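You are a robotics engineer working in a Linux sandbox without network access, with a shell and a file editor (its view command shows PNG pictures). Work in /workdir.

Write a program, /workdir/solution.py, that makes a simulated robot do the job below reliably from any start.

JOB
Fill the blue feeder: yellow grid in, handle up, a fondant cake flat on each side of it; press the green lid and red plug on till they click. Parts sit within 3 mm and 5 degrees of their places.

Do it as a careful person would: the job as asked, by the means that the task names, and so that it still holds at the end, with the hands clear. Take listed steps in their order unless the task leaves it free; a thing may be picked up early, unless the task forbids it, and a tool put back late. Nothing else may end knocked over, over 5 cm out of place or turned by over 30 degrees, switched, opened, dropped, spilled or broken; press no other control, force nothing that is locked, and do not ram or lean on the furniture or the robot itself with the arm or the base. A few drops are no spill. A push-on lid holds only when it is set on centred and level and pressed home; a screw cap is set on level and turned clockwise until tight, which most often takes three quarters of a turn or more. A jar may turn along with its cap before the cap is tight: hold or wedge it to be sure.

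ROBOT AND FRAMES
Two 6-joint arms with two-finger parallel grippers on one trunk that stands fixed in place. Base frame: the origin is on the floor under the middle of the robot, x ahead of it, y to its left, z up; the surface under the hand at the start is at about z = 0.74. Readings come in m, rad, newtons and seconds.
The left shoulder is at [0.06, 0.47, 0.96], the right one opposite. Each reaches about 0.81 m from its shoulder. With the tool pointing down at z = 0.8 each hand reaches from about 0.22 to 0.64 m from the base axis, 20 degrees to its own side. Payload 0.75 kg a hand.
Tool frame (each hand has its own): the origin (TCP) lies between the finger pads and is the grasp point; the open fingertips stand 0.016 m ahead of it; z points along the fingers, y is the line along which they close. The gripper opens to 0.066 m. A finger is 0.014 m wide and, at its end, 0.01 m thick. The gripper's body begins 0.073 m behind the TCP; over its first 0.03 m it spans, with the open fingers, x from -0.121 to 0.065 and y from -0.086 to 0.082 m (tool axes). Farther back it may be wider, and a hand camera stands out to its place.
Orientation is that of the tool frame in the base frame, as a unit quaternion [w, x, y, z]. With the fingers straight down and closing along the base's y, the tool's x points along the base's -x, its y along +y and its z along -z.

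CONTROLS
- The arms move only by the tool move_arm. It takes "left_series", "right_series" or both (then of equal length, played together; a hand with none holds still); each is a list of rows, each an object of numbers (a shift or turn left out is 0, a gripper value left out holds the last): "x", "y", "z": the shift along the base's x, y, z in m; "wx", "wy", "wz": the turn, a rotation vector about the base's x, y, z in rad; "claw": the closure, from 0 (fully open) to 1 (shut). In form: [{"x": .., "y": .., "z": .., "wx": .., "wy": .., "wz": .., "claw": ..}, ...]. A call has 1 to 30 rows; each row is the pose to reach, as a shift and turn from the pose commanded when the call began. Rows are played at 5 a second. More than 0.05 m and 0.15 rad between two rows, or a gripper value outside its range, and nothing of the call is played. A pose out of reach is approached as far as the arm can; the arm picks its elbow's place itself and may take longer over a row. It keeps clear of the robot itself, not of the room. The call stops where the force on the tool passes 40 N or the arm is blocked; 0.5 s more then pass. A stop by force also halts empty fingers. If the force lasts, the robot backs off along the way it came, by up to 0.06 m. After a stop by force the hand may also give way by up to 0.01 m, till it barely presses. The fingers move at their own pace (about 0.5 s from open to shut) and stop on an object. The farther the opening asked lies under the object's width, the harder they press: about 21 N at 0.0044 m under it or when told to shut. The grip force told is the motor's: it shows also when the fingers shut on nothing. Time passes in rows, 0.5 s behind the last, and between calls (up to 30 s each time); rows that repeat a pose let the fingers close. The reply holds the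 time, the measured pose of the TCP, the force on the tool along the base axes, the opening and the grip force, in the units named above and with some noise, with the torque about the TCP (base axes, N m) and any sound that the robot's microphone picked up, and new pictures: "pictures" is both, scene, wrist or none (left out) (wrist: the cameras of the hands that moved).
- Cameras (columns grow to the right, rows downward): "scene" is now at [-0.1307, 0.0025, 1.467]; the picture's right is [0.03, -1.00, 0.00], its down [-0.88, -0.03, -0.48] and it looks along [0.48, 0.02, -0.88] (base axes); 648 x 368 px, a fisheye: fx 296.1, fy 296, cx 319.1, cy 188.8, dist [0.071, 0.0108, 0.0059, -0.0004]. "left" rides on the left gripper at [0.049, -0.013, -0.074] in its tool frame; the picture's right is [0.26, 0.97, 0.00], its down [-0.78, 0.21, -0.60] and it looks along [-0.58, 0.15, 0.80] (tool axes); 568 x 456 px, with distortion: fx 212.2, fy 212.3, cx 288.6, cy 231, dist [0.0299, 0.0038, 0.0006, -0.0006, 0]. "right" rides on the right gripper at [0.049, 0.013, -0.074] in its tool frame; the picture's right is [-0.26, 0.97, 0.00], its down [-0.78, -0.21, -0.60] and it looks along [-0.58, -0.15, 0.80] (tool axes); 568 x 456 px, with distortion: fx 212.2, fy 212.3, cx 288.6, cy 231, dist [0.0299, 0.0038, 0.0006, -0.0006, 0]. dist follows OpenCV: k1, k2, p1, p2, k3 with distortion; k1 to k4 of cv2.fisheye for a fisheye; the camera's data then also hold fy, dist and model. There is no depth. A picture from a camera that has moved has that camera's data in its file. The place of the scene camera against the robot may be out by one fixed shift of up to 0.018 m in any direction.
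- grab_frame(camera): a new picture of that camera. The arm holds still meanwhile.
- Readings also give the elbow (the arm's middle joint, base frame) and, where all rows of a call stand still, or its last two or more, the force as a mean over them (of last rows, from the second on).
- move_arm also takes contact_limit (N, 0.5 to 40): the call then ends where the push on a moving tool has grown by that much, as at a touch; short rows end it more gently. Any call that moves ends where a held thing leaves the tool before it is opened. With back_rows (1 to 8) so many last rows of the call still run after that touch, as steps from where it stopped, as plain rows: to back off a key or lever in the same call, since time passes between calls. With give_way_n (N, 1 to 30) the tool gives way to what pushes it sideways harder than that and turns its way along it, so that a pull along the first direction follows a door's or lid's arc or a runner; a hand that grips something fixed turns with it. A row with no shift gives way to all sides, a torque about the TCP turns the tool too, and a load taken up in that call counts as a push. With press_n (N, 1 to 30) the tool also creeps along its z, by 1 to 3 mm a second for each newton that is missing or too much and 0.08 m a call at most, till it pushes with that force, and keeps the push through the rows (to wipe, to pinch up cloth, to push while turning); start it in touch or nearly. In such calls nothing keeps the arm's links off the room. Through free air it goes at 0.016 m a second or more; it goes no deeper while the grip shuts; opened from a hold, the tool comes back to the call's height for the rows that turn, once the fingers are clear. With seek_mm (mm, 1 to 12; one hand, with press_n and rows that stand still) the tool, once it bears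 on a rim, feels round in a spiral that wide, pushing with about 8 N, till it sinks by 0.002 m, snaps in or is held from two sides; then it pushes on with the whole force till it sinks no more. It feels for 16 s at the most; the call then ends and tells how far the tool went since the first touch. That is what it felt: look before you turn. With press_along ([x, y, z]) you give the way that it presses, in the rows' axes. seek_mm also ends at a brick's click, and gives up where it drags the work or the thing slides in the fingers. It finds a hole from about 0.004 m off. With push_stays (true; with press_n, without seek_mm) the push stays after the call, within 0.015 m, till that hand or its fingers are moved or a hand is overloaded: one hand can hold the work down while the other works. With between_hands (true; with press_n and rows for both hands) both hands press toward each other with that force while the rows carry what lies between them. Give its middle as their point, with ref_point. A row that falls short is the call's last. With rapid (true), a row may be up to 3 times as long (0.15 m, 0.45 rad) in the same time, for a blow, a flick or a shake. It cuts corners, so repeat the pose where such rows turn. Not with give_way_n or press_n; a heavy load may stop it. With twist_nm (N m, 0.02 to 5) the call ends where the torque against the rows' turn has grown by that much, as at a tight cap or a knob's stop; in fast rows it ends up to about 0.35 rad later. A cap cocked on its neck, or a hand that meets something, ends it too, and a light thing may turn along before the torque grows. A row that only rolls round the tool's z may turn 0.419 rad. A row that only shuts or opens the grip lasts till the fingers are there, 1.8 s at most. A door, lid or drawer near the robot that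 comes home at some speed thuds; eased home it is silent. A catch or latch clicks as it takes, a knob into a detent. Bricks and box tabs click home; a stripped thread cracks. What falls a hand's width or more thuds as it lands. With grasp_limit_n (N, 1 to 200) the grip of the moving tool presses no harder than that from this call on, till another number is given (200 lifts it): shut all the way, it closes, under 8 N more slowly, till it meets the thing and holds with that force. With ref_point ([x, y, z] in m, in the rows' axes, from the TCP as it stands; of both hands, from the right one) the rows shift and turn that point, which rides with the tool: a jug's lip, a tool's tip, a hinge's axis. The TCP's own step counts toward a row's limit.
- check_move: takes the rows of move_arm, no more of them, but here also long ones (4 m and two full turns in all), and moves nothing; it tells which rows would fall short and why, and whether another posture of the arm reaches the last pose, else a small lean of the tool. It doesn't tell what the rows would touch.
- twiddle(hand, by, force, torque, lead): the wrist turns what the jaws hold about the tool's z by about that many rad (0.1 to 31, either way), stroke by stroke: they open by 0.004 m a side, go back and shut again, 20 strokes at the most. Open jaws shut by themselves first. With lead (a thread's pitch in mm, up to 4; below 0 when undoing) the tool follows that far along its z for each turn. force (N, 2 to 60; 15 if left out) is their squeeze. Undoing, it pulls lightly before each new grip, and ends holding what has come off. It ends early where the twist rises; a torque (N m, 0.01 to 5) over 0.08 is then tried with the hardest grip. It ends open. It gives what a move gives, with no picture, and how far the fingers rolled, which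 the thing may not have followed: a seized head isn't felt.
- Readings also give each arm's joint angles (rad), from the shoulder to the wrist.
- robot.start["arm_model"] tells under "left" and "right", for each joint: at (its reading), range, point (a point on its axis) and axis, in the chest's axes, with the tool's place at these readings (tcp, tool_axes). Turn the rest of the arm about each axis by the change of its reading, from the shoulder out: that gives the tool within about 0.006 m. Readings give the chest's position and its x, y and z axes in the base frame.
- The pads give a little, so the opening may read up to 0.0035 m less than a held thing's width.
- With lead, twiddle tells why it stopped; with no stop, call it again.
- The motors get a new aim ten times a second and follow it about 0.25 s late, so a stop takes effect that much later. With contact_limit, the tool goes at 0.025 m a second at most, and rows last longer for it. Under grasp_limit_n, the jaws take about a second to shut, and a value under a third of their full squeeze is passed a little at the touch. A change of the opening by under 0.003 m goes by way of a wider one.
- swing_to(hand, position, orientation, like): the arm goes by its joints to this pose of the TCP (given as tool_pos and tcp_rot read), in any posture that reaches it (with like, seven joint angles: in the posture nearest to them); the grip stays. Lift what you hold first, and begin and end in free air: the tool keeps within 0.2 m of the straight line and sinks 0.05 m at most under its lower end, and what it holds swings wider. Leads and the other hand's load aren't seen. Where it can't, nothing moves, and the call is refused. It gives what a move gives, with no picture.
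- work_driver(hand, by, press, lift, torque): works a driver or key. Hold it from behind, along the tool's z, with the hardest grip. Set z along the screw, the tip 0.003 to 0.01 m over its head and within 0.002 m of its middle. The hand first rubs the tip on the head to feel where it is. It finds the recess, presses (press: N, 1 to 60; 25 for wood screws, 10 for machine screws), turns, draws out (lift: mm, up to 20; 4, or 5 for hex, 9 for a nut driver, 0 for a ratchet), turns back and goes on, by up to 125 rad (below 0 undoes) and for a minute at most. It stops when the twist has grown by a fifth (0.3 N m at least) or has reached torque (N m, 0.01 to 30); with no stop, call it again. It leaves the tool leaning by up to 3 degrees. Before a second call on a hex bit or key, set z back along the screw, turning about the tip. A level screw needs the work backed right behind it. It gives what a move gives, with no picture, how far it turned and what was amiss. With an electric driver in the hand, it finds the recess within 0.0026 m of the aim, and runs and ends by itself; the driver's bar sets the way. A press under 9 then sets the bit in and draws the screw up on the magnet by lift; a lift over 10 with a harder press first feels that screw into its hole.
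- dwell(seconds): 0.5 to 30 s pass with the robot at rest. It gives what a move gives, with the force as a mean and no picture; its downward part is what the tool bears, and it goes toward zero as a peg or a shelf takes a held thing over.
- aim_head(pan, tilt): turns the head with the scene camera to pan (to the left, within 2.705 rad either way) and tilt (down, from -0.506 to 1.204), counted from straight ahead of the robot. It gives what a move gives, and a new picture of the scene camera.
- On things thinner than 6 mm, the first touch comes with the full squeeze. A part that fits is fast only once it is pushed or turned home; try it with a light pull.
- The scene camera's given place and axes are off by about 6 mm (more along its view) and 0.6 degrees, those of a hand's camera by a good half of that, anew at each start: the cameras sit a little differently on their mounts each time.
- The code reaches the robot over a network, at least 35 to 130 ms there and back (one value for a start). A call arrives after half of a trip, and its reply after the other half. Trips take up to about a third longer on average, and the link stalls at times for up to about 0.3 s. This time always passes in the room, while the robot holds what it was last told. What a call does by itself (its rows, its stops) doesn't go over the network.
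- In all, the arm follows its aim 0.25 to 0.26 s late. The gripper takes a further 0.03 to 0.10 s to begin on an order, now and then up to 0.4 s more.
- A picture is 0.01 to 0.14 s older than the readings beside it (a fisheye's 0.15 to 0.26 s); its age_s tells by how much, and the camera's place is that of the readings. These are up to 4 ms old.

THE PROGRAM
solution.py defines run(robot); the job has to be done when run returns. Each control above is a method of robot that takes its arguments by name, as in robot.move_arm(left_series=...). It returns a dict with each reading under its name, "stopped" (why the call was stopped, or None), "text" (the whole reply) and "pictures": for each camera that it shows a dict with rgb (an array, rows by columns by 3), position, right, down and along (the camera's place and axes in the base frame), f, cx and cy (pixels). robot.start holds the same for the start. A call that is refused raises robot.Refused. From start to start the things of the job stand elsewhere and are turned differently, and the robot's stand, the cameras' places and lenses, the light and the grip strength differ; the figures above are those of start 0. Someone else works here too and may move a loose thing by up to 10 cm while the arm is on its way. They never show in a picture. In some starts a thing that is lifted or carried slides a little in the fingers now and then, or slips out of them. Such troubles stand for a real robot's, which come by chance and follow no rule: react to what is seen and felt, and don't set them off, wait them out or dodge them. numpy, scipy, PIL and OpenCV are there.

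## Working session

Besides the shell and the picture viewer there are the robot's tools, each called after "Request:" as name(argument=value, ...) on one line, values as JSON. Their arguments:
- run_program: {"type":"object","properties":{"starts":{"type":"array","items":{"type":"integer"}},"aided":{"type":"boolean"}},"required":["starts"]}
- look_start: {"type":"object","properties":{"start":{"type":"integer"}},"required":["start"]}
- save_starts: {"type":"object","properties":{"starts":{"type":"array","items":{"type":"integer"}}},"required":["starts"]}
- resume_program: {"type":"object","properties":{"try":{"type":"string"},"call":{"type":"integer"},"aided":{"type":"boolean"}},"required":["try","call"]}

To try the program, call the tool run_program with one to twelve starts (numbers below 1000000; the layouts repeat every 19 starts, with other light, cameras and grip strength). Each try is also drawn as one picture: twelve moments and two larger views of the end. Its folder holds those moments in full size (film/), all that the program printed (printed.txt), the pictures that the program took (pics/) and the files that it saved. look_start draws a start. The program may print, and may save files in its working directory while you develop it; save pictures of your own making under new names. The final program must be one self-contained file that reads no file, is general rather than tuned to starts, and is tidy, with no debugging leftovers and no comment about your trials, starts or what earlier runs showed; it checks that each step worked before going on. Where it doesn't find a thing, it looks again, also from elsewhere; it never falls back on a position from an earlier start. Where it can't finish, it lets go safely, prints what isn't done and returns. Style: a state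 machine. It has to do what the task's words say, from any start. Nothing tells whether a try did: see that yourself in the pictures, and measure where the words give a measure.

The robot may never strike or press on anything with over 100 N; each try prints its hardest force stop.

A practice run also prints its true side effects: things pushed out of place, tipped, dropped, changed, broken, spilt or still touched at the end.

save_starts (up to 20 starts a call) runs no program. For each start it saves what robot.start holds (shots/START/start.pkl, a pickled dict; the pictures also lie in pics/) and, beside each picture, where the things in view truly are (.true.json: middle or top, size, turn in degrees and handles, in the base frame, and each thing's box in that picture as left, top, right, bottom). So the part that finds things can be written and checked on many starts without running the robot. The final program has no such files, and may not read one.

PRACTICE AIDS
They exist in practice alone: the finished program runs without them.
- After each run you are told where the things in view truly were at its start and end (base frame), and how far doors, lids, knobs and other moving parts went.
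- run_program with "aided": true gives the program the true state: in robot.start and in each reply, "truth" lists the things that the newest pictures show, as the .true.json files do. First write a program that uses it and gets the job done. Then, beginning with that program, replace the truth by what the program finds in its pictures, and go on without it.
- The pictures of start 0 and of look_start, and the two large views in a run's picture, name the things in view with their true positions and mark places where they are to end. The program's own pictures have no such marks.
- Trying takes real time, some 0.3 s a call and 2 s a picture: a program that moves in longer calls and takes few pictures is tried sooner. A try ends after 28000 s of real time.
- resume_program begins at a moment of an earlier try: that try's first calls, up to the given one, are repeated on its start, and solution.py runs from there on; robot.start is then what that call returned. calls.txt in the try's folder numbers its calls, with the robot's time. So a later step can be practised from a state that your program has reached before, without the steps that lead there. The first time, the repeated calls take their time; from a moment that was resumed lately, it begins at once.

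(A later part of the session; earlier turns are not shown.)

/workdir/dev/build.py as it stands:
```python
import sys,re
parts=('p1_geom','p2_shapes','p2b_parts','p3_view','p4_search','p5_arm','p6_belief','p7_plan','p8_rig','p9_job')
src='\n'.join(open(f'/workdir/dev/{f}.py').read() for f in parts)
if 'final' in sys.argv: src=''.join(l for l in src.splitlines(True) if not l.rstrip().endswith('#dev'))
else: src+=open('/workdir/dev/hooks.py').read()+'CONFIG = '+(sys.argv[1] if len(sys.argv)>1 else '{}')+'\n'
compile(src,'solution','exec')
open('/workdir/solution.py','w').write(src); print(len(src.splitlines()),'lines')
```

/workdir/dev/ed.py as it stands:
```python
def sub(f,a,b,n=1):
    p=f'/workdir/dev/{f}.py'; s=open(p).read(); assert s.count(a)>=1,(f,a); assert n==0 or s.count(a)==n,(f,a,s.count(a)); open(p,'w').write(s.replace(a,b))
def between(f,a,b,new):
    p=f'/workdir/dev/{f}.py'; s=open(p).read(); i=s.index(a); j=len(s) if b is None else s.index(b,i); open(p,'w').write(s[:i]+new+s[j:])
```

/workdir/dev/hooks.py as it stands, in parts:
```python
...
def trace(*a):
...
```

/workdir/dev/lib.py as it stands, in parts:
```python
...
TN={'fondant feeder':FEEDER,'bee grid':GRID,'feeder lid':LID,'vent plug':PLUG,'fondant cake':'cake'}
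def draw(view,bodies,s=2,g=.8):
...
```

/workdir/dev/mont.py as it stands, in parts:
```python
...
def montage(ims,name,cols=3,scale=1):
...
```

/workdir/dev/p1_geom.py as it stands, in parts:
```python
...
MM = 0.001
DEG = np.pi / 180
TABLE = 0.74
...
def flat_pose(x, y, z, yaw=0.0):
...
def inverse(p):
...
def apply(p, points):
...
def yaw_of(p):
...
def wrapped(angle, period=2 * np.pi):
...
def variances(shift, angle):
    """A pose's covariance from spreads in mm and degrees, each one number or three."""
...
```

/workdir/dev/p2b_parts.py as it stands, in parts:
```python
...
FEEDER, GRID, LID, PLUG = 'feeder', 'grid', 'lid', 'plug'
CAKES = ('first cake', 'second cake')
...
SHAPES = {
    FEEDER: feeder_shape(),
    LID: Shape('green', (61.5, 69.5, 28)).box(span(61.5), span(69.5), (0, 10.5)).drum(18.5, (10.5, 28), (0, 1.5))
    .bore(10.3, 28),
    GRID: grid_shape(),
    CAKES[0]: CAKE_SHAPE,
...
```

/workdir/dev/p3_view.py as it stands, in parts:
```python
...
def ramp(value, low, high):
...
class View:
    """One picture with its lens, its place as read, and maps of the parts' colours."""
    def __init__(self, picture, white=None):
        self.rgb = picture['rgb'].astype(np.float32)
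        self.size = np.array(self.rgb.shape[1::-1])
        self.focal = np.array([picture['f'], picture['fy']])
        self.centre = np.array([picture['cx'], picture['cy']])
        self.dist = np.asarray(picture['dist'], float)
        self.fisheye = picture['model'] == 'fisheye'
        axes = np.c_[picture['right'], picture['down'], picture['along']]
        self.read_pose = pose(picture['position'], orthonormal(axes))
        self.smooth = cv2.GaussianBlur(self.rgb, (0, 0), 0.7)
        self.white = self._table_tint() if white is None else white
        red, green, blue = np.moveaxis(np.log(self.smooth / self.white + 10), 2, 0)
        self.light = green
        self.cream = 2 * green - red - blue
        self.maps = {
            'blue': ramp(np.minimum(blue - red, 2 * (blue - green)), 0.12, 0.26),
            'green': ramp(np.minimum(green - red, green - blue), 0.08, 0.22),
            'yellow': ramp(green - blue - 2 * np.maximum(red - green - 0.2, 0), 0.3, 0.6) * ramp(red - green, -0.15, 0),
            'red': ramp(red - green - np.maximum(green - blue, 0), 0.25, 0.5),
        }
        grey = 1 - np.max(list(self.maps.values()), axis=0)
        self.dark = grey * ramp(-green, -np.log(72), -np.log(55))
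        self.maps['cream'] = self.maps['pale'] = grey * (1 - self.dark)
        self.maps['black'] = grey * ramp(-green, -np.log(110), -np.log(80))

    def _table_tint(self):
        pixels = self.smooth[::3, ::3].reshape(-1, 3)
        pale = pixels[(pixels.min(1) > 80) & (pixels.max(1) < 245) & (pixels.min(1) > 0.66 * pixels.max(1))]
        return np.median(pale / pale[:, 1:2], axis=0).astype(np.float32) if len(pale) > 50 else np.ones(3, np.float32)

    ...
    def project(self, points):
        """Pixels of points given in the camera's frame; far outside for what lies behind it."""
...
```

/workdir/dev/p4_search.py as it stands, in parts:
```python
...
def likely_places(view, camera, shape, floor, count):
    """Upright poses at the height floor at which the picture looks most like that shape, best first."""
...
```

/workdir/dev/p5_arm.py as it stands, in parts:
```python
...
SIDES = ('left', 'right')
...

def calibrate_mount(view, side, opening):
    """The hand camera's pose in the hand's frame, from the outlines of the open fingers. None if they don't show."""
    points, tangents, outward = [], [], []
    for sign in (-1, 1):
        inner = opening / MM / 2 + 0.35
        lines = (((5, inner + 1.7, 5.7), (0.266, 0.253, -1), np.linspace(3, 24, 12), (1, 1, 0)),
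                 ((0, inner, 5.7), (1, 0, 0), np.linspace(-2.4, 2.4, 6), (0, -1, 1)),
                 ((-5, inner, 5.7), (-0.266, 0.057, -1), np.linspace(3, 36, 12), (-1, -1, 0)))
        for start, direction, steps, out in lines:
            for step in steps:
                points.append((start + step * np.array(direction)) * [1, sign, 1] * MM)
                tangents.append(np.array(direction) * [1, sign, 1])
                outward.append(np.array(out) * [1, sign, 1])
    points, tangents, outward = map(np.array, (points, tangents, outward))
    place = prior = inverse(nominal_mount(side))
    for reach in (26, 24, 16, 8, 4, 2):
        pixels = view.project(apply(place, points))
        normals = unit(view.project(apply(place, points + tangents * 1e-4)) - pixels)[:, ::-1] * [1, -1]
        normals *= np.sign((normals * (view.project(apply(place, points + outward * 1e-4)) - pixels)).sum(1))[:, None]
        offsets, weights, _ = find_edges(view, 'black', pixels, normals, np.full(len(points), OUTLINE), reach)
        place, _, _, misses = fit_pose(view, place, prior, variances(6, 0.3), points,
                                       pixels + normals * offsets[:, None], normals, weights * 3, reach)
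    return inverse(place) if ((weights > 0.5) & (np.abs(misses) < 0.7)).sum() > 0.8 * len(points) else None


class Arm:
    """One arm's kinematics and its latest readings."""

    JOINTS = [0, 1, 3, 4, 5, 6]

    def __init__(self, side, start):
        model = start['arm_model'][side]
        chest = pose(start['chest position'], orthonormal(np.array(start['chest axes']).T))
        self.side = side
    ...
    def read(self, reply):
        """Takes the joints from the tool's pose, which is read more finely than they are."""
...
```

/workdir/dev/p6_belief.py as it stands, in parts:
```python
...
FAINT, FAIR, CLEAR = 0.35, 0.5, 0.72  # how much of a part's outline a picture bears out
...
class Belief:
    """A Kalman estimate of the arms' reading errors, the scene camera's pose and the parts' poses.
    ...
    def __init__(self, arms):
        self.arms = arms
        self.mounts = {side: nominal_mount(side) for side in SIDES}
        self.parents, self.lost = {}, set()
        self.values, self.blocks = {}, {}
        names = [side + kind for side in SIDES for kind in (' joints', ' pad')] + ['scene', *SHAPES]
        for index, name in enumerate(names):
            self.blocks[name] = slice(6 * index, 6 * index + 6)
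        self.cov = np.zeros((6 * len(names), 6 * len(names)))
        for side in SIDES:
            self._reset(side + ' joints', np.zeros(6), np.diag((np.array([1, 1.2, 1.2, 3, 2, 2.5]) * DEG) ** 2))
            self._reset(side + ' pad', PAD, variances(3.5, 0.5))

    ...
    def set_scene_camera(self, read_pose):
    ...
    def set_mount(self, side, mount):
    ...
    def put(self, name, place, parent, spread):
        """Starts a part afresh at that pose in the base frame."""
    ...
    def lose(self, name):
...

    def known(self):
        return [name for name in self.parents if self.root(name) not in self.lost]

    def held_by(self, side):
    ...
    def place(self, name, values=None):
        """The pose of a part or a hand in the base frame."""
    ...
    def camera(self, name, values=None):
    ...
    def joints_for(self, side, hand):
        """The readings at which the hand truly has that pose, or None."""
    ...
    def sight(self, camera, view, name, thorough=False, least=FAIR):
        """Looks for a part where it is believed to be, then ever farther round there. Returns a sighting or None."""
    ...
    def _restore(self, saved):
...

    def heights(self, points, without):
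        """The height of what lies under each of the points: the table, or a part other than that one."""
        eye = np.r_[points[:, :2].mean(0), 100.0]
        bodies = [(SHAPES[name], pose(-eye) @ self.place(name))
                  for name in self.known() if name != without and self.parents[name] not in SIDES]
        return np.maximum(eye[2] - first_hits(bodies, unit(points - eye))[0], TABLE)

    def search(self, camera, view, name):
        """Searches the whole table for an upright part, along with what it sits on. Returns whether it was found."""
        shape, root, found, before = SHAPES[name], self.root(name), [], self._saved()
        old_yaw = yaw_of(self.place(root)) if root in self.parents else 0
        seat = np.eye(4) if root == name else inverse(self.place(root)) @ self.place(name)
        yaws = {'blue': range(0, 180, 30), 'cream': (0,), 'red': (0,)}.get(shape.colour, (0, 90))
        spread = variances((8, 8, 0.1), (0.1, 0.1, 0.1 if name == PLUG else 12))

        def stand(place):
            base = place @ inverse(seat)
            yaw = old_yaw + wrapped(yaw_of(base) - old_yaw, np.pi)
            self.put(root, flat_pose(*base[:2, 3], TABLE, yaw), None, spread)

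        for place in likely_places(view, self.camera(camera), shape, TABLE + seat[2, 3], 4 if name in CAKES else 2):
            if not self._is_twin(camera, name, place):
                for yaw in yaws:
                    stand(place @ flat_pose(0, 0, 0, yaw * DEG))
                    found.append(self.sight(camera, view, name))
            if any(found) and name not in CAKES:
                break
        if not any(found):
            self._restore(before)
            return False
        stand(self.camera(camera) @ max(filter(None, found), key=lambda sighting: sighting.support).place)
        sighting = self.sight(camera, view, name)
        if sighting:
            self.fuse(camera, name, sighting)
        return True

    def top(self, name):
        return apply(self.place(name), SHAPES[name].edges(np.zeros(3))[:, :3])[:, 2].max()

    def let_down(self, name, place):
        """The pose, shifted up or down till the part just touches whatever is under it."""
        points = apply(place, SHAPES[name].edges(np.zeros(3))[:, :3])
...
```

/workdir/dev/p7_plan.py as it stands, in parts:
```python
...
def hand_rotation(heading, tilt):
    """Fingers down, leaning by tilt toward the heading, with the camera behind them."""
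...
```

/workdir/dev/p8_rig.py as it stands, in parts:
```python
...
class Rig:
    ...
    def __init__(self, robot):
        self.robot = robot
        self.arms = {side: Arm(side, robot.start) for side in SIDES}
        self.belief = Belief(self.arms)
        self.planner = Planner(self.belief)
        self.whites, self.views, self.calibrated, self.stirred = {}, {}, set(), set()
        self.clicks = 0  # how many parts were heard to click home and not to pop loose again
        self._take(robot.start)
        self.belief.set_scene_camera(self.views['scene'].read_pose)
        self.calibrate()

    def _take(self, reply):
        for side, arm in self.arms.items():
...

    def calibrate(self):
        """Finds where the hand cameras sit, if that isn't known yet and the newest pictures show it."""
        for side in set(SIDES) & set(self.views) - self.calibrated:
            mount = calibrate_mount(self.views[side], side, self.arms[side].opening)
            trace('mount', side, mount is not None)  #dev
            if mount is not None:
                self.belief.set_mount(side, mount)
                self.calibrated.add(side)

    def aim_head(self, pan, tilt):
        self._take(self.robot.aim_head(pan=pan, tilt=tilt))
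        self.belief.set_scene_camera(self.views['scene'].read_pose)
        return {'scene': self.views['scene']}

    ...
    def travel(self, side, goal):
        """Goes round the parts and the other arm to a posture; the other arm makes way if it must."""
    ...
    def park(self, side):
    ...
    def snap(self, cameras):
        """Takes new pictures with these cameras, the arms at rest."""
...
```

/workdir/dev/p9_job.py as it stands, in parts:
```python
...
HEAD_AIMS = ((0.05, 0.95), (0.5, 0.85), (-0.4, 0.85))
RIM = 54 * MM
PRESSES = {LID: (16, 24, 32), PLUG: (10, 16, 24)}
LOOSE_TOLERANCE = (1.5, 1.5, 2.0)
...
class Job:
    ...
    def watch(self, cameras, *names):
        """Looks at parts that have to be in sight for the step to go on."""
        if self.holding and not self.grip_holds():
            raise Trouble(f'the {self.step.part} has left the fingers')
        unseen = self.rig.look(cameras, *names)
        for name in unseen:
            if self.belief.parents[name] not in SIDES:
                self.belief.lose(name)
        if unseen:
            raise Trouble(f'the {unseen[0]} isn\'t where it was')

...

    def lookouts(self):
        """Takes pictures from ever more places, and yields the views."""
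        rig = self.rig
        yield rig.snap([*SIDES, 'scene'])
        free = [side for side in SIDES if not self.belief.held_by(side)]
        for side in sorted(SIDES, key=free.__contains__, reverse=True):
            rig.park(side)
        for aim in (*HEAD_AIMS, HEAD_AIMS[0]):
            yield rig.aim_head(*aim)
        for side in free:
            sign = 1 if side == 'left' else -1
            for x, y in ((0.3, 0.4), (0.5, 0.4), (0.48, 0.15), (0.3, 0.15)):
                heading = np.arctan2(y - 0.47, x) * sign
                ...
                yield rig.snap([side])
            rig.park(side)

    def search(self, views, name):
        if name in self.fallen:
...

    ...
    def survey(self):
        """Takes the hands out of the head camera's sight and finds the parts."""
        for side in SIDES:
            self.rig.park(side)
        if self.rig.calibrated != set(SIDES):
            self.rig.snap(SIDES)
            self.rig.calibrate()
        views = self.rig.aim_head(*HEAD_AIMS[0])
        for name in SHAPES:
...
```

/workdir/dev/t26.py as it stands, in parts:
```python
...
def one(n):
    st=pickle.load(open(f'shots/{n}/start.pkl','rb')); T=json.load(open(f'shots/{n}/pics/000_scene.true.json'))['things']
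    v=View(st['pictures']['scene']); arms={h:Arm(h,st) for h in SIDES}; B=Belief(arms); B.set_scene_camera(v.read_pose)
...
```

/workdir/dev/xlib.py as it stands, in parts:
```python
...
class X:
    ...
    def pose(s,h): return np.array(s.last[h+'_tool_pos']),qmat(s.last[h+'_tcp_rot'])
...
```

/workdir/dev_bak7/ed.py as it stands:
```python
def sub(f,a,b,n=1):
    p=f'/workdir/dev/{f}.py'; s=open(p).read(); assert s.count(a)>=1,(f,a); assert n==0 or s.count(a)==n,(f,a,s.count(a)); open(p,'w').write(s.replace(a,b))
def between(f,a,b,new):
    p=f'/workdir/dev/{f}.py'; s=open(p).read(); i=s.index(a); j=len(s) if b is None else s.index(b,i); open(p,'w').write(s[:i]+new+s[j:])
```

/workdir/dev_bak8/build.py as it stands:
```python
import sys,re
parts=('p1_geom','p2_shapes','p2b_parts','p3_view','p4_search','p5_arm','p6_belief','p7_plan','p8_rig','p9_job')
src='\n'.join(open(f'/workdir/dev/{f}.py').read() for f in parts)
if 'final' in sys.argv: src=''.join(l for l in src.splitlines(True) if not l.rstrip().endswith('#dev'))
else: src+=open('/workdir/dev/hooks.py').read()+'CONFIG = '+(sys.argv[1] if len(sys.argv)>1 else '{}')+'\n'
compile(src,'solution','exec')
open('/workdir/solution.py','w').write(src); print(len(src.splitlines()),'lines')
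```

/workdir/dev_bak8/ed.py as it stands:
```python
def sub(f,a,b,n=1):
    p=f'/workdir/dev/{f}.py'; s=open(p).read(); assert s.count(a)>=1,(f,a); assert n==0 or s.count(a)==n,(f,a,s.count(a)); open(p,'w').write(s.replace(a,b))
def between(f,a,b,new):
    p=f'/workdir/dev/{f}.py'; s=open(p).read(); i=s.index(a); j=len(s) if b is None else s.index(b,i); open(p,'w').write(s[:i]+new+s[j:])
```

```bash
cd /workdir; cat > /tmp/e2.py <<'EOF'
exec(open('/workdir/dev/ed.py').read())
sub('p3_view','''        grey = 1 - np.max(list(self.maps.values()), axis=0)
''','''        overexposed = ramp(self.smooth.min(2), 205, 230)
        self.maps = {colour: values * (1 - overexposed) for colour, values in self.maps.items()}
        grey = 1 - np.max(list(self.maps.values()), axis=0)
''')
EOF
python3 /tmp/e2.py; cat > /tmp/d2.py <<'EOF'
exec(open('/workdir/dev/lib.py').read())
ims=[]
for n in map(int,sys.argv[1:]):
    st=pickle.load(open(f'shots/{n}/start.pkl','rb'))
    im=st['pictures']['scene']['rgb'][70:230,130:420]
    ims.append(lab(cv2.resize(im,None,fx=2.1,fy=2.1,interpolation=cv2.INTER_CUBIC),str(n)))
montage(ims,'my/a.png',3)
EOF
python3 /tmp/d2.py 18 307 317 11 309 318 325 327 344 350 364 374; OMP_NUM_THREADS=1 OPENBLAS_NUM_THREADS=1 python3 dev/t26.py 18 307 317 11 309 318 325 327 344 350 364 374
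```

```text
18 [('grid', 'MISS', 0.0, None)] [True, True] [1.05 1.   0.97]
307 [('grid', 'MISS', 0.01, None)] [True, True] [1.08 1.   0.91]
317 [('grid', 'MISS', 0.05, None)] [True, True] [1.05 1.   0.97]
11 [('cake', 'MISS', 0.0, None)] [True, True] [1.06 1.   0.93]
318 [('cake', 'MISS', 0.03, None), ('first cake', 'FALSE', [0.54, 0.42], np.float64(0.8))] [True, True] [1.09 1.   0.92]
325 [('second cake', 'FALSE', [0.63, 0.44], np.float64(0.62))] [True, True] [1.11 1.   0.91]
344 [('cake', 'MISS', 0.03, None)] [True, True] [1.12 1.   0.87]
350 [('cake', 'MISS', 0.0, None)] [True, False] [1.1  1.   0.92]
364 [('grid', 'MISS', 0.0, None)] [True, True] [1.06 1.   0.96]
374 [('grid', 'MISS', 0.06, None)] [True, True] [1.08 1.   0.98]
feeder ok 12 miss 0 support pct [0.88 0.89 0.92 0.94]
grid ok 7 miss 5 support pct [0.51 0.56 0.72 0.8 ]
lid ok 12 miss 0 support pct [0.88 0.89 0.93 0.94]
plug ok 12 miss 0 support pct [0.93 0.93 0.93 0.93]
cake ok 18 miss 6 support pct [0.63 0.65 0.7  0.81]
```

View /workdir/my/a.png

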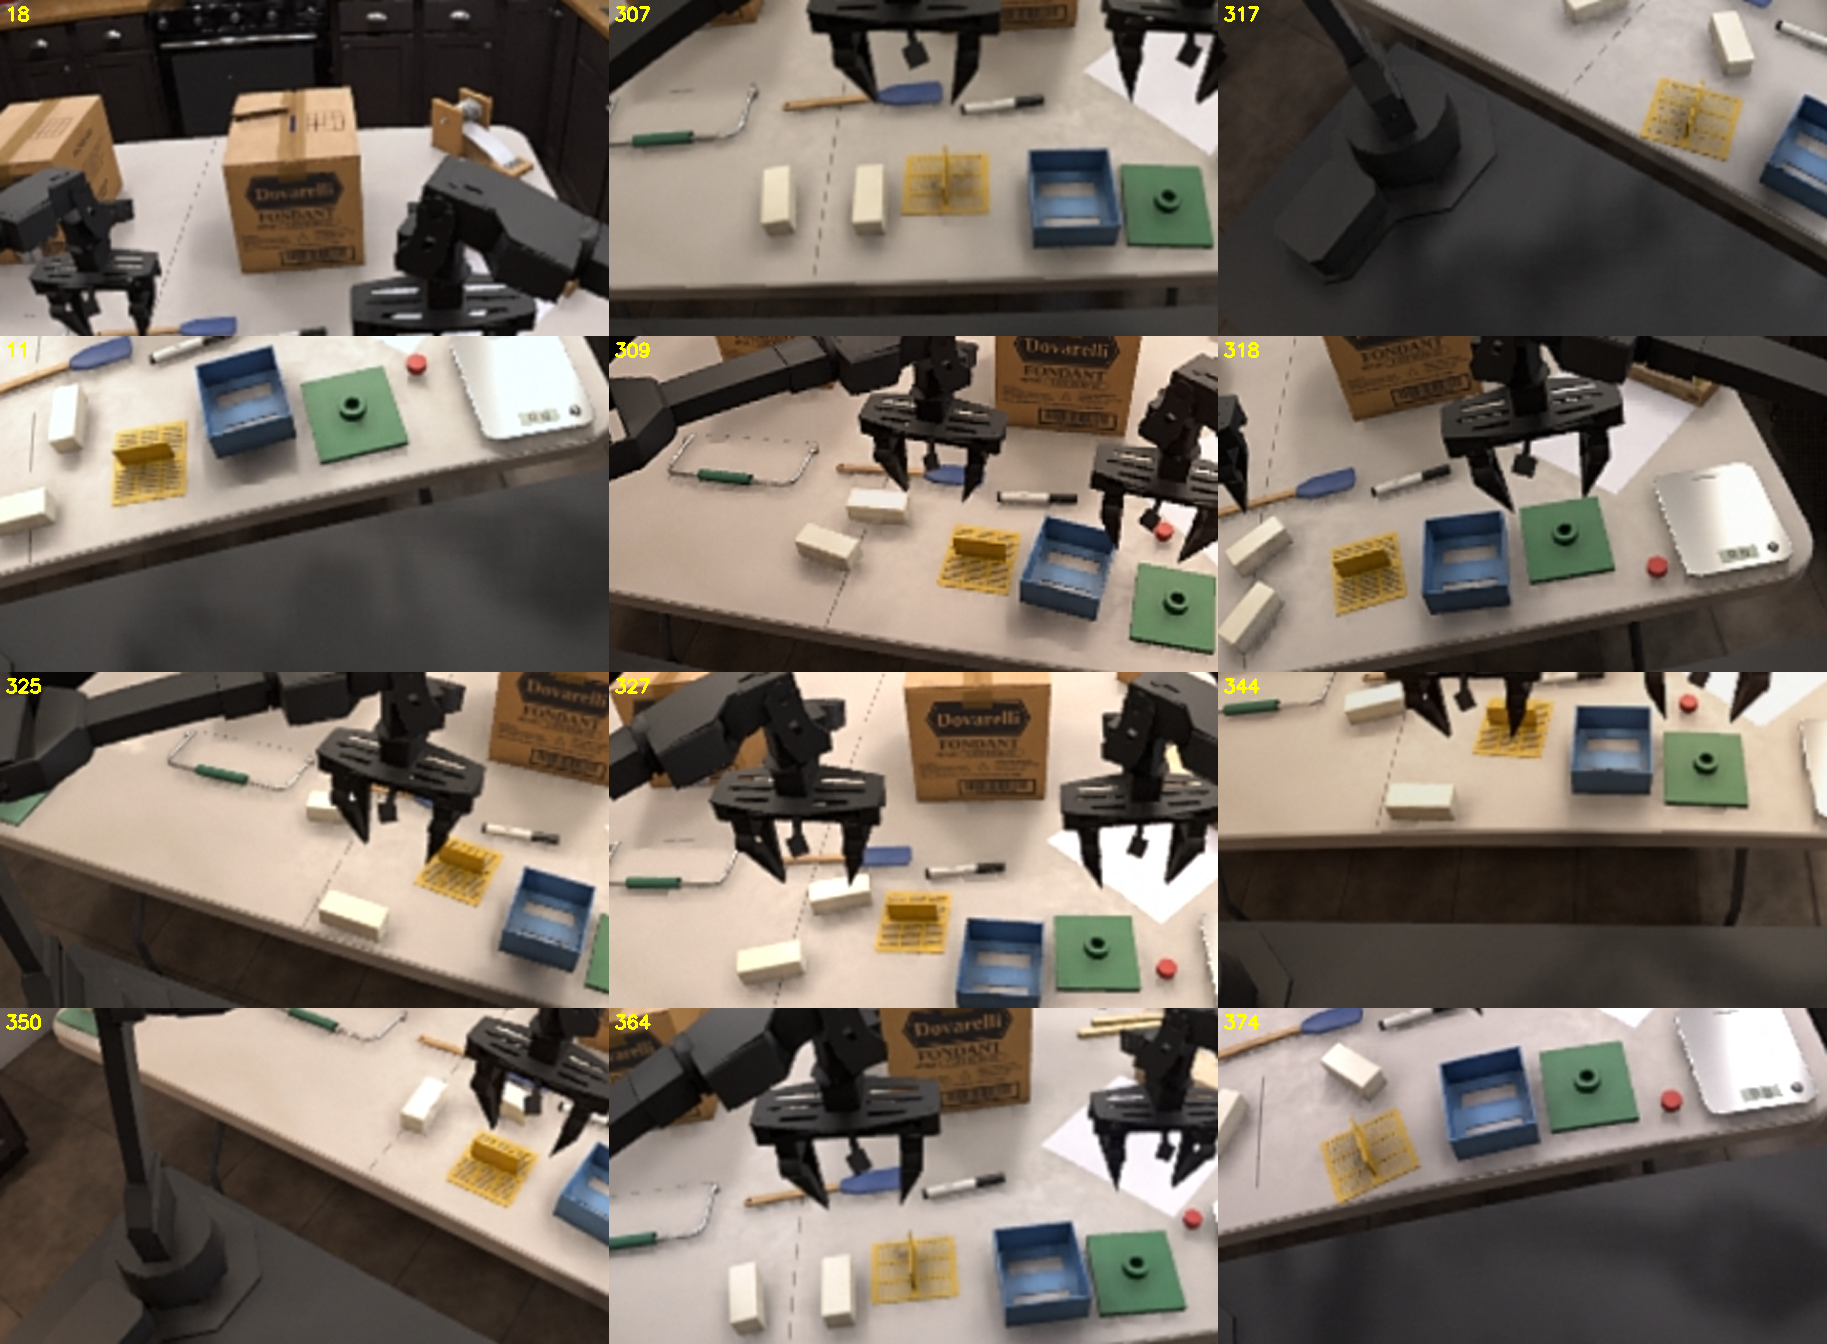

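```bash
cd /workdir; cat > /tmp/d3.py <<'EOF'
exec(open('/workdir/dev/lib.py').read())
def note(*a): pass
ims=[]
for a in sys.argv[1:]:
    n,k=a.split(':'); name={'g':GRID,'c':CAKES[0]}[k]
    st=pickle.load(open(f'shots/{n}/start.pkl','rb')); T=json.load(open(f'shots/{n}/pics/000_scene.true.json'))['things']
    v=View(st['pictures']['scene']); arms={h:Arm(h,st) for h in SIDES}; B=Belief(arms); B.set_scene_camera(v.read_pose)
    for m in (FEEDER,LID): B.search('scene',v,m)
    C=likely_places(v,B.camera('scene'),SHAPES[name],TABLE,6)
    print(n,'cands',[(*p[:2,3].round(2).tolist(),round(yaw_of(p)/DEG)) for p in C])
    for t in T:
        if TN.get(t['name'],'-') in name:
            B.put(name,flat_pose(*t['centre'][:2],TABLE,t['yaw']*DEG),None,variances((8,8,.1),(.1,.1,3)))
            s=B.sight('scene',v,name,least=.2); print('   true',t['centre'],t['yaw'],s and (round(s.support,2),s.edges))
            if s:
                im=draw(v,[(SHAPES[name],s.place)],5,1); c=(v.project(s.place[:3,3])*5).astype(int); 
                mp=cv2.resize(v.maps[SHAPES[name].colour],None,fx=5,fy=5)
                sl=np.s_[max(c[1]-170,0):c[1]+130,max(c[0]-150,0):c[0]+150]
                ims+= [lab(im[sl],a),np.repeat((mp[sl]*255).astype(np.uint8)[...,None],3,2)]
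montage(ims,'my/a.png',6)
EOF
python3 /tmp/d3.py 18:g 307:g 317:g 364:g 374:g 11:c 344:c 350:c
```

```text
18 cands [(0.53, 0.23, 0)]
   true [0.537, 0.226, 0.762] 178.0 (np.float64(0.28), 41)
307 cands [(0.43, 0.07, 0)]
   true [0.432, 0.067, 0.762] 0.0 (np.float64(0.28), 76)
317 cands []
   true [0.341, 0.222, 0.762] -165.0 (np.float64(0.57), 91)
364 cands [(0.42, 0.05, 0)]
   true [0.432, 0.067, 0.762] 0.0 (np.float64(0.4), 78)
374 cands []
   true [0.341, 0.222, 0.762] -165.0 None
11 cands [(0.36, 0.41, 90), (0.7, -0.15, 138), (0.67, -0.25, 12), (0.5, 0.33, 0), (0.48, 0.15, 168), (0.77, -0.41, 0)]
   true [0.348, 0.403, 0.759] 88.0 (np.float64(0.8), 150)
   true [0.489, 0.327, 0.759] 175.0 (np.float64(0.48), 109)
344 cands [(0.65, -0.17, 0), (0.41, 0.29, 84), (0.65, -0.09, 174), (0.67, -0.46, 6), (0.64, -0.02, 0), (0.57, 0.09, 12)]
   true [0.409, 0.276, 0.759] -93.0 (np.float64(0.8), 151)
   true [0.62, 0.396, 0.759] -77.0 (np.float64(0.79), 103)
350 cands [(0.62, 0.28, 18), (0.68, -0.41, 12), (0.4, -0.4, 144), (0.36, -0.18, 60), (0.56, -0.04, 90), (0.5, 0.31, 168)]
   true [0.624, 0.274, 0.759] 81.0 None
   true [0.536, 0.387, 0.759] -176.0 (np.float64(0.54), 111)
```

View /workdir/my/a.png

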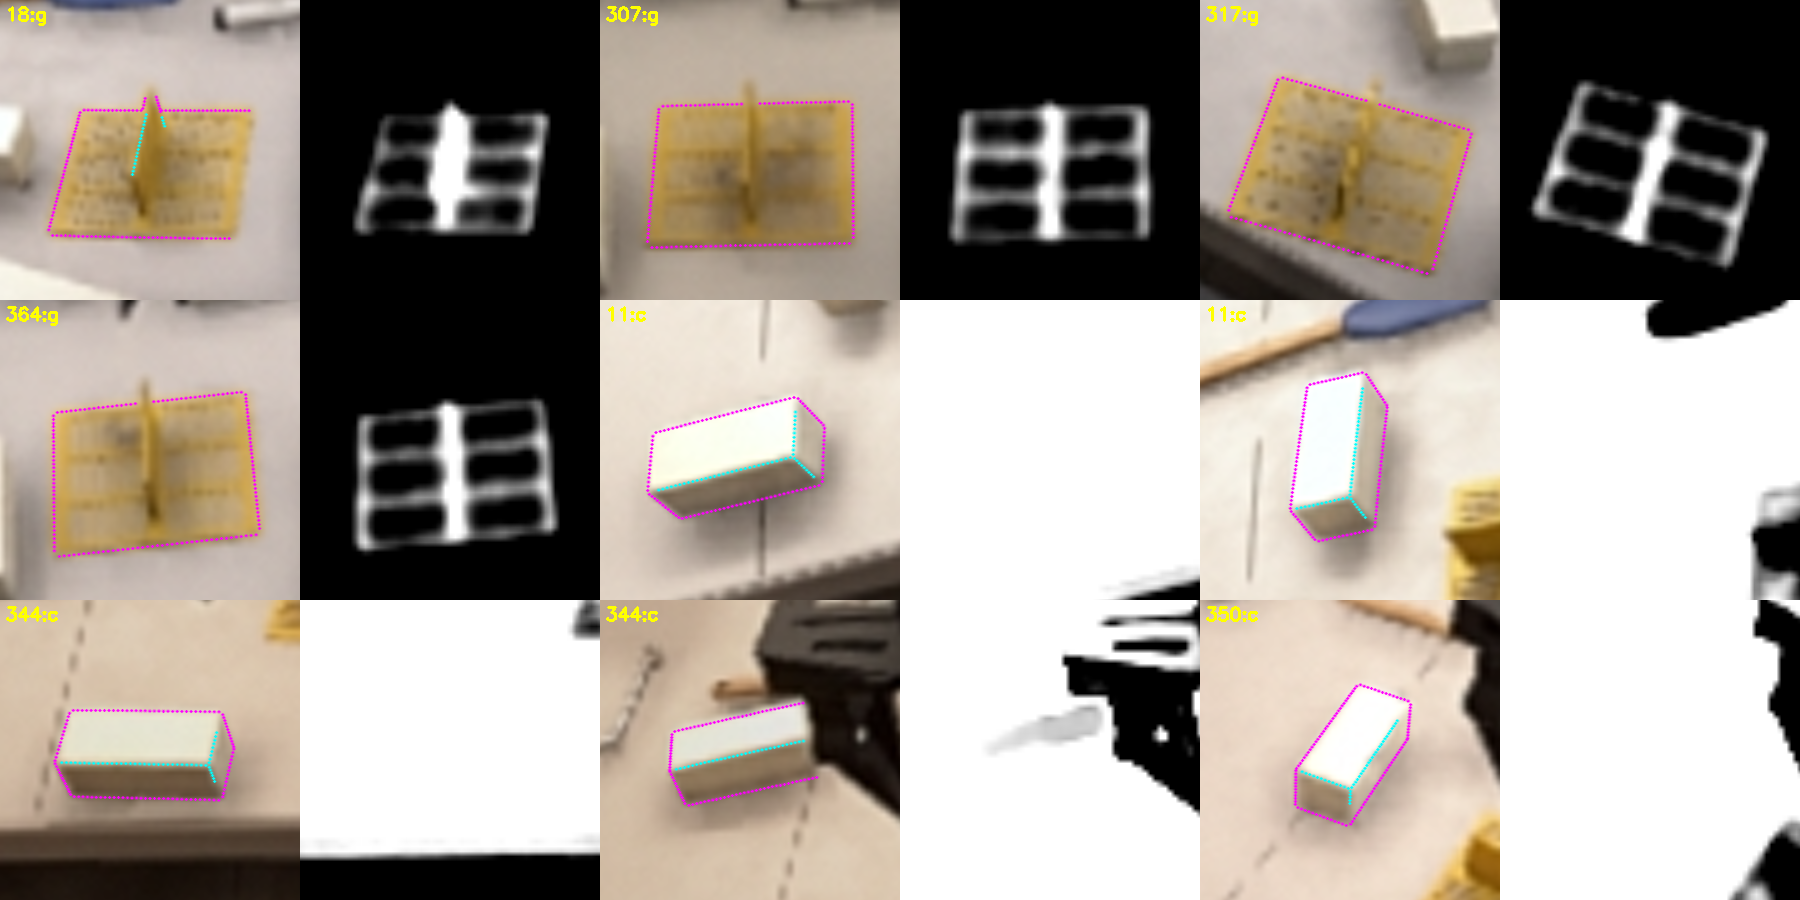

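```bash
cd /workdir; grep -H "mount" runs/0[23]*/trace.txt | grep -B1 -A2 False | head -40; cat > /tmp/d4.py <<'EOF'
exec(open('/workdir/dev/lib.py').read())
src=open('/workdir/dev/p5_arm.py').read()
src=src[src.index('def calibrate_mount'):src.index('class Arm')].replace("    return inverse(place) if","    DBG[:]=[view.project(apply(place,points)),(weights > 0.5) & (np.abs(misses) < 0.7)]\n    return inverse(place) if")
DBG=[]; exec(src)
ims=[]
for a in sys.argv[1:]:
    n,k=a.split(':'); h={'l':'left','r':'right'}[k]
    st=pickle.load(open(f'shots/{n}/start.pkl','rb')); v=View(st['pictures'][h])
    r=calibrate_mount(v,h,st[h+'_width']); im=cv2.resize((255*(v.rgb/255)**.8).astype(np.uint8),None,fx=1.6,fy=1.6)
    for p,g in zip(*DBG): cv2.circle(im,tuple((p*1.6).astype(int)),2,(0,255,0) if g else (255,0,0),-1)
    ims.append(lab(im[250:680,150:760],f'{a} {DBG[1].mean():.2f}'))
montage(ims,'my/a.png',3)
EOF
python3 /tmp/d4.py 300:l 308:r 312:r 343:r 350:r 353:r 356:l 365:r 375:l
```

```text
runs/024_start59/trace.txt:  0 mount right True
runs/024_start65/trace.txt:  0 mount right False
runs/024_start65/trace.txt:  0 mount left True
runs/024_start65/trace.txt:  4 mount right False
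runs/024_start67/trace.txt:  0 mount right True
runs/024_start67/trace.txt:  0 mount left False
runs/024_start67/trace.txt:  4 mount left True
runs/024_start68/trace.txt:  0 mount left True
--
runs/025_start65/trace.txt:  0 mount left True
runs/025_start65/trace.txt:  0 mount right False
runs/025_start65/trace.txt:  4 mount right False
runs/025_start71/trace.txt:  0 mount right True
runs/025_start71/trace.txt:  0 mount left True
```

View /workdir/my/a.png

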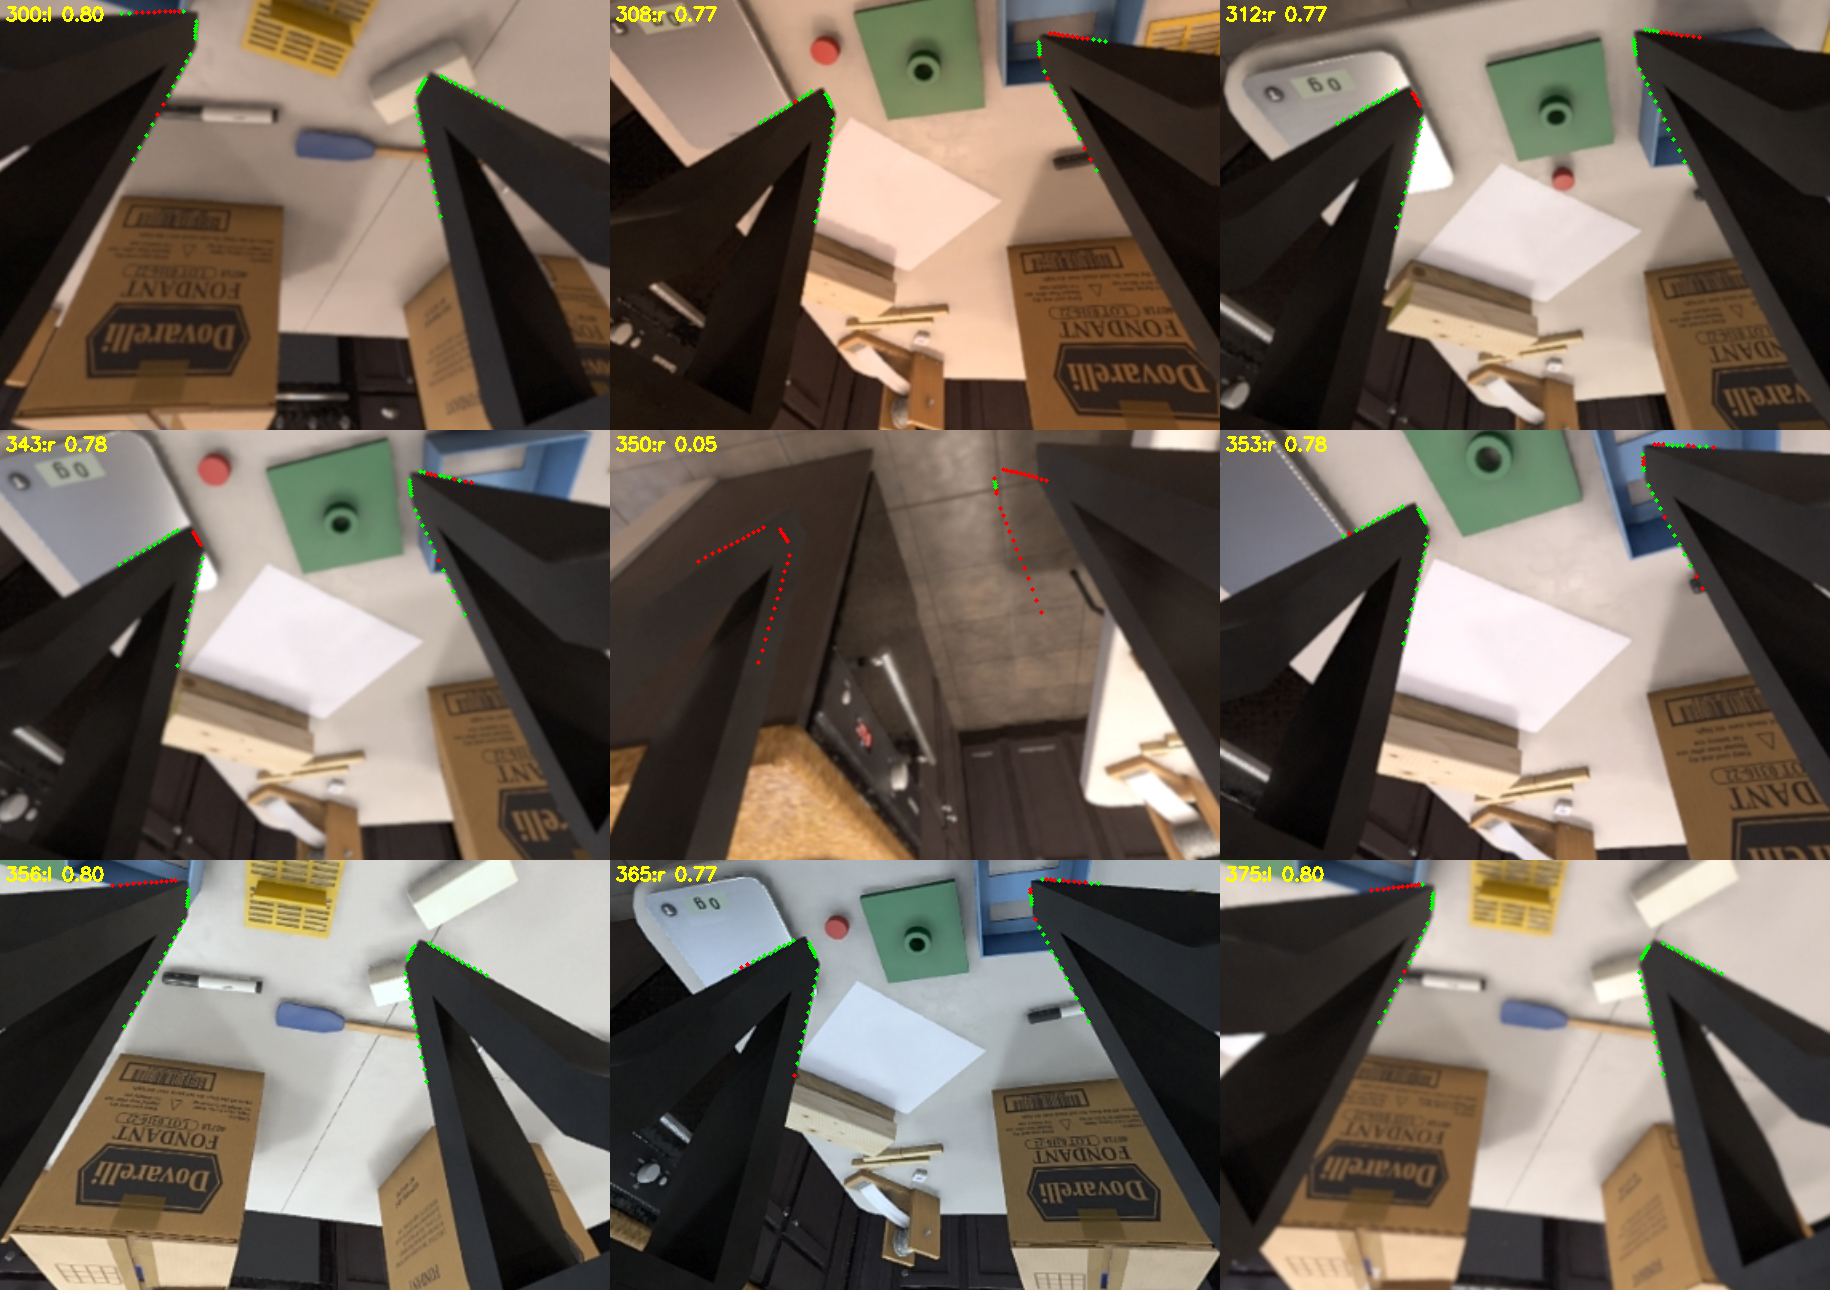

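```bash
cd /workdir; cat > /tmp/e3.py <<'EOF'
exec(open('/workdir/dev/ed.py').read())
between('p3_view',"        self.maps = {\n","    def _table_tint",'''        yellowness, not_green = green - blue - 2 * np.maximum(red - green - 0.2, 0), ramp(red - green, -0.15, 0)
        maps = {
            'blue': ramp(np.minimum(blue - red, 2 * (blue - green)), 0.12, 0.26),
            'green': ramp(np.minimum(green - red, green - blue), 0.08, 0.22),
            'yellow': ramp(yellowness, 0.3, 0.6) * not_green,
            'red': ramp(red - green - np.maximum(green - blue, 0), 0.25, 0.5),
        }
        overexposed = ramp(self.smooth.min(2), 185, 210)
        self.maps = {colour: values * (1 - overexposed) for colour, values in maps.items()}
        grey = 1 - np.max(list(self.maps.values()), axis=0)
        self.dark = grey * ramp(-green, -np.log(72), -np.log(55))
        self.maps['cream'] = self.maps['pale'] = grey * (1 - self.dark)
        self.maps['black'] = grey * ramp(-green, -np.log(110), -np.log(80))
        if self.fisheye:  # from afar, the grid's bars blend with the table between them
            self.maps['yellow'] = ramp(yellowness, YLO, YHI) * not_green

''')
sub('p5_arm',"> 0.8 * len(points)","> 0.75 * len(points)")
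EOF
python3 /tmp/e3.py; cat > dev/t27.py <<'EOF'
exec(open('/workdir/dev/lib.py').read())
import os, multiprocessing
cv2.setNumThreads(1)
def note(*a): pass
OPT=[(.3,.6),(.2,.45),(.15,.4),(.15,.3),(.1,.35)]
def one(n):
    global YLO,YHI
    st=pickle.load(open(f'shots/{n}/start.pkl','rb')); T=json.load(open(f'shots/{n}/pics/000_scene.true.json'))['things']
    t=[t for t in T if t['name']=='bee grid'][0]; out=[]
    for YLO,YHI in OPT:
        v=View(st['pictures']['scene']); arms={h:Arm(h,st) for h in SIDES}; B=Belief(arms); B.set_scene_camera(v.read_pose)
        ok=B.search('scene',v,GRID)
        out.append((B.last.support if B.last else 0, np.linalg.norm(B.place(GRID)[:2,3]-t['centre'][:2]), abs(wrapped(yaw_of(B.place(GRID))-t['yaw']*DEG,np.pi))/DEG) if ok else (0,np.nan,np.nan))
    return out
if __name__=='__main__':
    ns=sorted(map(int,os.listdir('shots')))
    with multiprocessing.Pool(2) as p: R=np.array(p.map(one,ns))
    for k,o in enumerate(OPT): print(o,'miss',[ns[i] for i in np.nonzero(R[:,k,0]==0)[0]],'false',[ns[i] for i in np.nonzero((R[:,k,1]>.035)|(R[:,k,2]>10))[0]],np.percentile(R[:,k,0],[5,10,25,50]),np.nanpercentile(R[:,k,2],[50,90,100]))
EOF
time OMP_NUM_THREADS=1 OPENBLAS_NUM_THREADS=1 python3 dev/t27.py
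```

```text
(0.3, 0.6) miss [18, 303, 305, 307, 317, 322, 341, 360, 364, 374, 379] false [] [0.  0.  0.7 0.8] [0.4  0.96 1.4 ]
(0.2, 0.45) miss [] false [] [0.83 0.86 0.88 0.91] [0.43 0.94 1.36]
(0.15, 0.4) miss [] false [] [0.84 0.86 0.89 0.93] [0.44 0.93 1.29]
(0.15, 0.3) miss [] false [] [0.84 0.85 0.9  0.93] [0.43 0.89 1.29]
(0.1, 0.35) miss [] false [] [0.83 0.85 0.9  0.92] [0.42 0.91 1.27]
real	6m36.691s
user	9m32.079s
sys	0m8.838s
```

```bash
cd /workdir; cat > /tmp/e4.py <<'EOF'
exec(open('/workdir/dev/ed.py').read())
sub('p3_view',"ramp(yellowness, YLO, YHI)","ramp(yellowness, 0.2, 0.45)")
sub('p6_belief','''        self.parents, self.lost = {}, set()
''','''        self.parents, self.lost, self.ruled_out = {}, set(), []
''')
sub('p6_belief','''    def known(self):
''','''    def rule_out(self, name):
        """Notes that a part isn't where it was believed to be."""
        self.ruled_out.append((SHAPES[name], self.place(name)[:3, 3]))
        self.lose(name)

    def known(self):
''')
sub('p6_belief','''    def heights(self, points, without):
''','''    def _is_mirage(self, camera, name, sighting):
        """Whether a sighting is a poor one, at a place that has been ruled out."""
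        position = (self.camera(camera) @ sighting.place)[:3, 3]
        return sighting.support < CLEAR and any(shape is SHAPES[name] and np.linalg.norm(position - spot) < 0.03
                                                for shape, spot in self.ruled_out)

    def heights(self, points, without):
''')
sub('p6_belief','''                    found.append(self.sight(camera, view, name))
            if any(found) and name not in CAKES:
                break
        if not any(found):
            self._restore(before)
            return False
        stand(self.camera(camera) @ max(filter(None, found), key=lambda sighting: sighting.support).place)
''','''                    sighting = self.sight(camera, view, name)
                    if sighting and not self._is_mirage(camera, name, sighting):
                        found.append(sighting)
            if found and name not in CAKES:
                break
        if not found:
            self._restore(before)
            return False
        stand(self.camera(camera) @ max(found, key=lambda sighting: sighting.support).place)
''')
sub('p9_job','''            if self.belief.parents[name] not in SIDES:
                self.belief.lose(name)
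''','''            if self.belief.parents[name] not in SIDES:
                self.belief.rule_out(name)
''')
sub('p9_job','''RIM = 54 * MM
''','''TOUR = ((0.48, 0.15), (0.3, 0.15), (0.3, 0.4), (0.5, 0.4))  # for the left hand, and mirrored for the right
RIM = 54 * MM
''')
between('p9_job',"    def lookouts(self):","    def search(self, views, name):",'''    def tour(self, side):
        """Takes an empty hand from spot to spot over the table, and yields its views."""
        rig, sign = self.rig, 1 if side == 'left' else -1
        for x, y in TOUR:
            heading = np.arctan2(y - SHOULDER_Y, x) * sign
            rig.travel(side, rig.joints_for(side, pose((x, y * sign, 0.9), hand_rotation(heading, 0))))
            yield rig.snap([side])

    def lookouts(self):
        """Takes pictures from ever more places, and yields the views."""
        rig = self.rig
        yield rig.snap([*SIDES, 'scene'])
        free = [side for side in SIDES if not self.belief.held_by(side)]
        for side in sorted(SIDES, key=free.__contains__, reverse=True):
            rig.park(side)
        for aim in (*HEAD_AIMS, HEAD_AIMS[0]):
            yield rig.aim_head(*aim)
        for side in free:
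            yield from self.tour(side)
            rig.park(side)

''')
sub('p9_job','''        if self.rig.calibrated != set(SIDES):
            self.rig.snap(SIDES)
            self.rig.calibrate()
''','''        for side in [side for side in SIDES if side not in self.rig.calibrated]:
            for _ in self.tour(side):
                if self.rig.calibrate(side):
                    break
            self.rig.park(side)
''')
sub('p8_rig','''        self.calibrate()

''','''        for side in SIDES:
            self.calibrate(side)

''')
between('p8_rig',"    def calibrate(self):","    def aim_head",'''    def calibrate(self, side):
        """Finds where a hand's camera sits. Returns whether its newest picture shows that."""
        mount = calibrate_mount(self.views[side], side, self.arms[side].opening)
        trace('mount', side, mount is not None)  #dev
        if mount is not None:
            self.belief.set_mount(side, mount)
            self.calibrated.add(side)
        return mount is not None

''')
sub('p9_job',"heading = np.arctan2(y - SHOULDER_Y, x) * sign","heading = np.arctan2(y * sign - rig.arms[side].shoulder[1], x)")
EOF
python3 /tmp/e4.py; python3 dev/build.py; (OMP_NUM_THREADS=1 OPENBLAS_NUM_THREADS=1 python3 dev/t26.py > /tmp/t26.out 2>&1 &) ; sleep 1; grep -n "def tour" -A8 dev/p9_job.py
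```

```text
2180 lines
107:    def tour(self, side):
108-        """Takes an empty hand from spot to spot over the table, and yields its views."""
109-        rig, sign = self.rig, 1 if side == 'left' else -1
110-        for x, y in TOUR:
111-            heading = np.arctan2(y * sign - rig.arms[side].shoulder[1], x)
112-            rig.travel(side, rig.joints_for(side, pose((x, y * sign, 0.9), hand_rotation(heading, 0))))
113-            yield rig.snap([side])
114-
115-    def lookouts(self):
```

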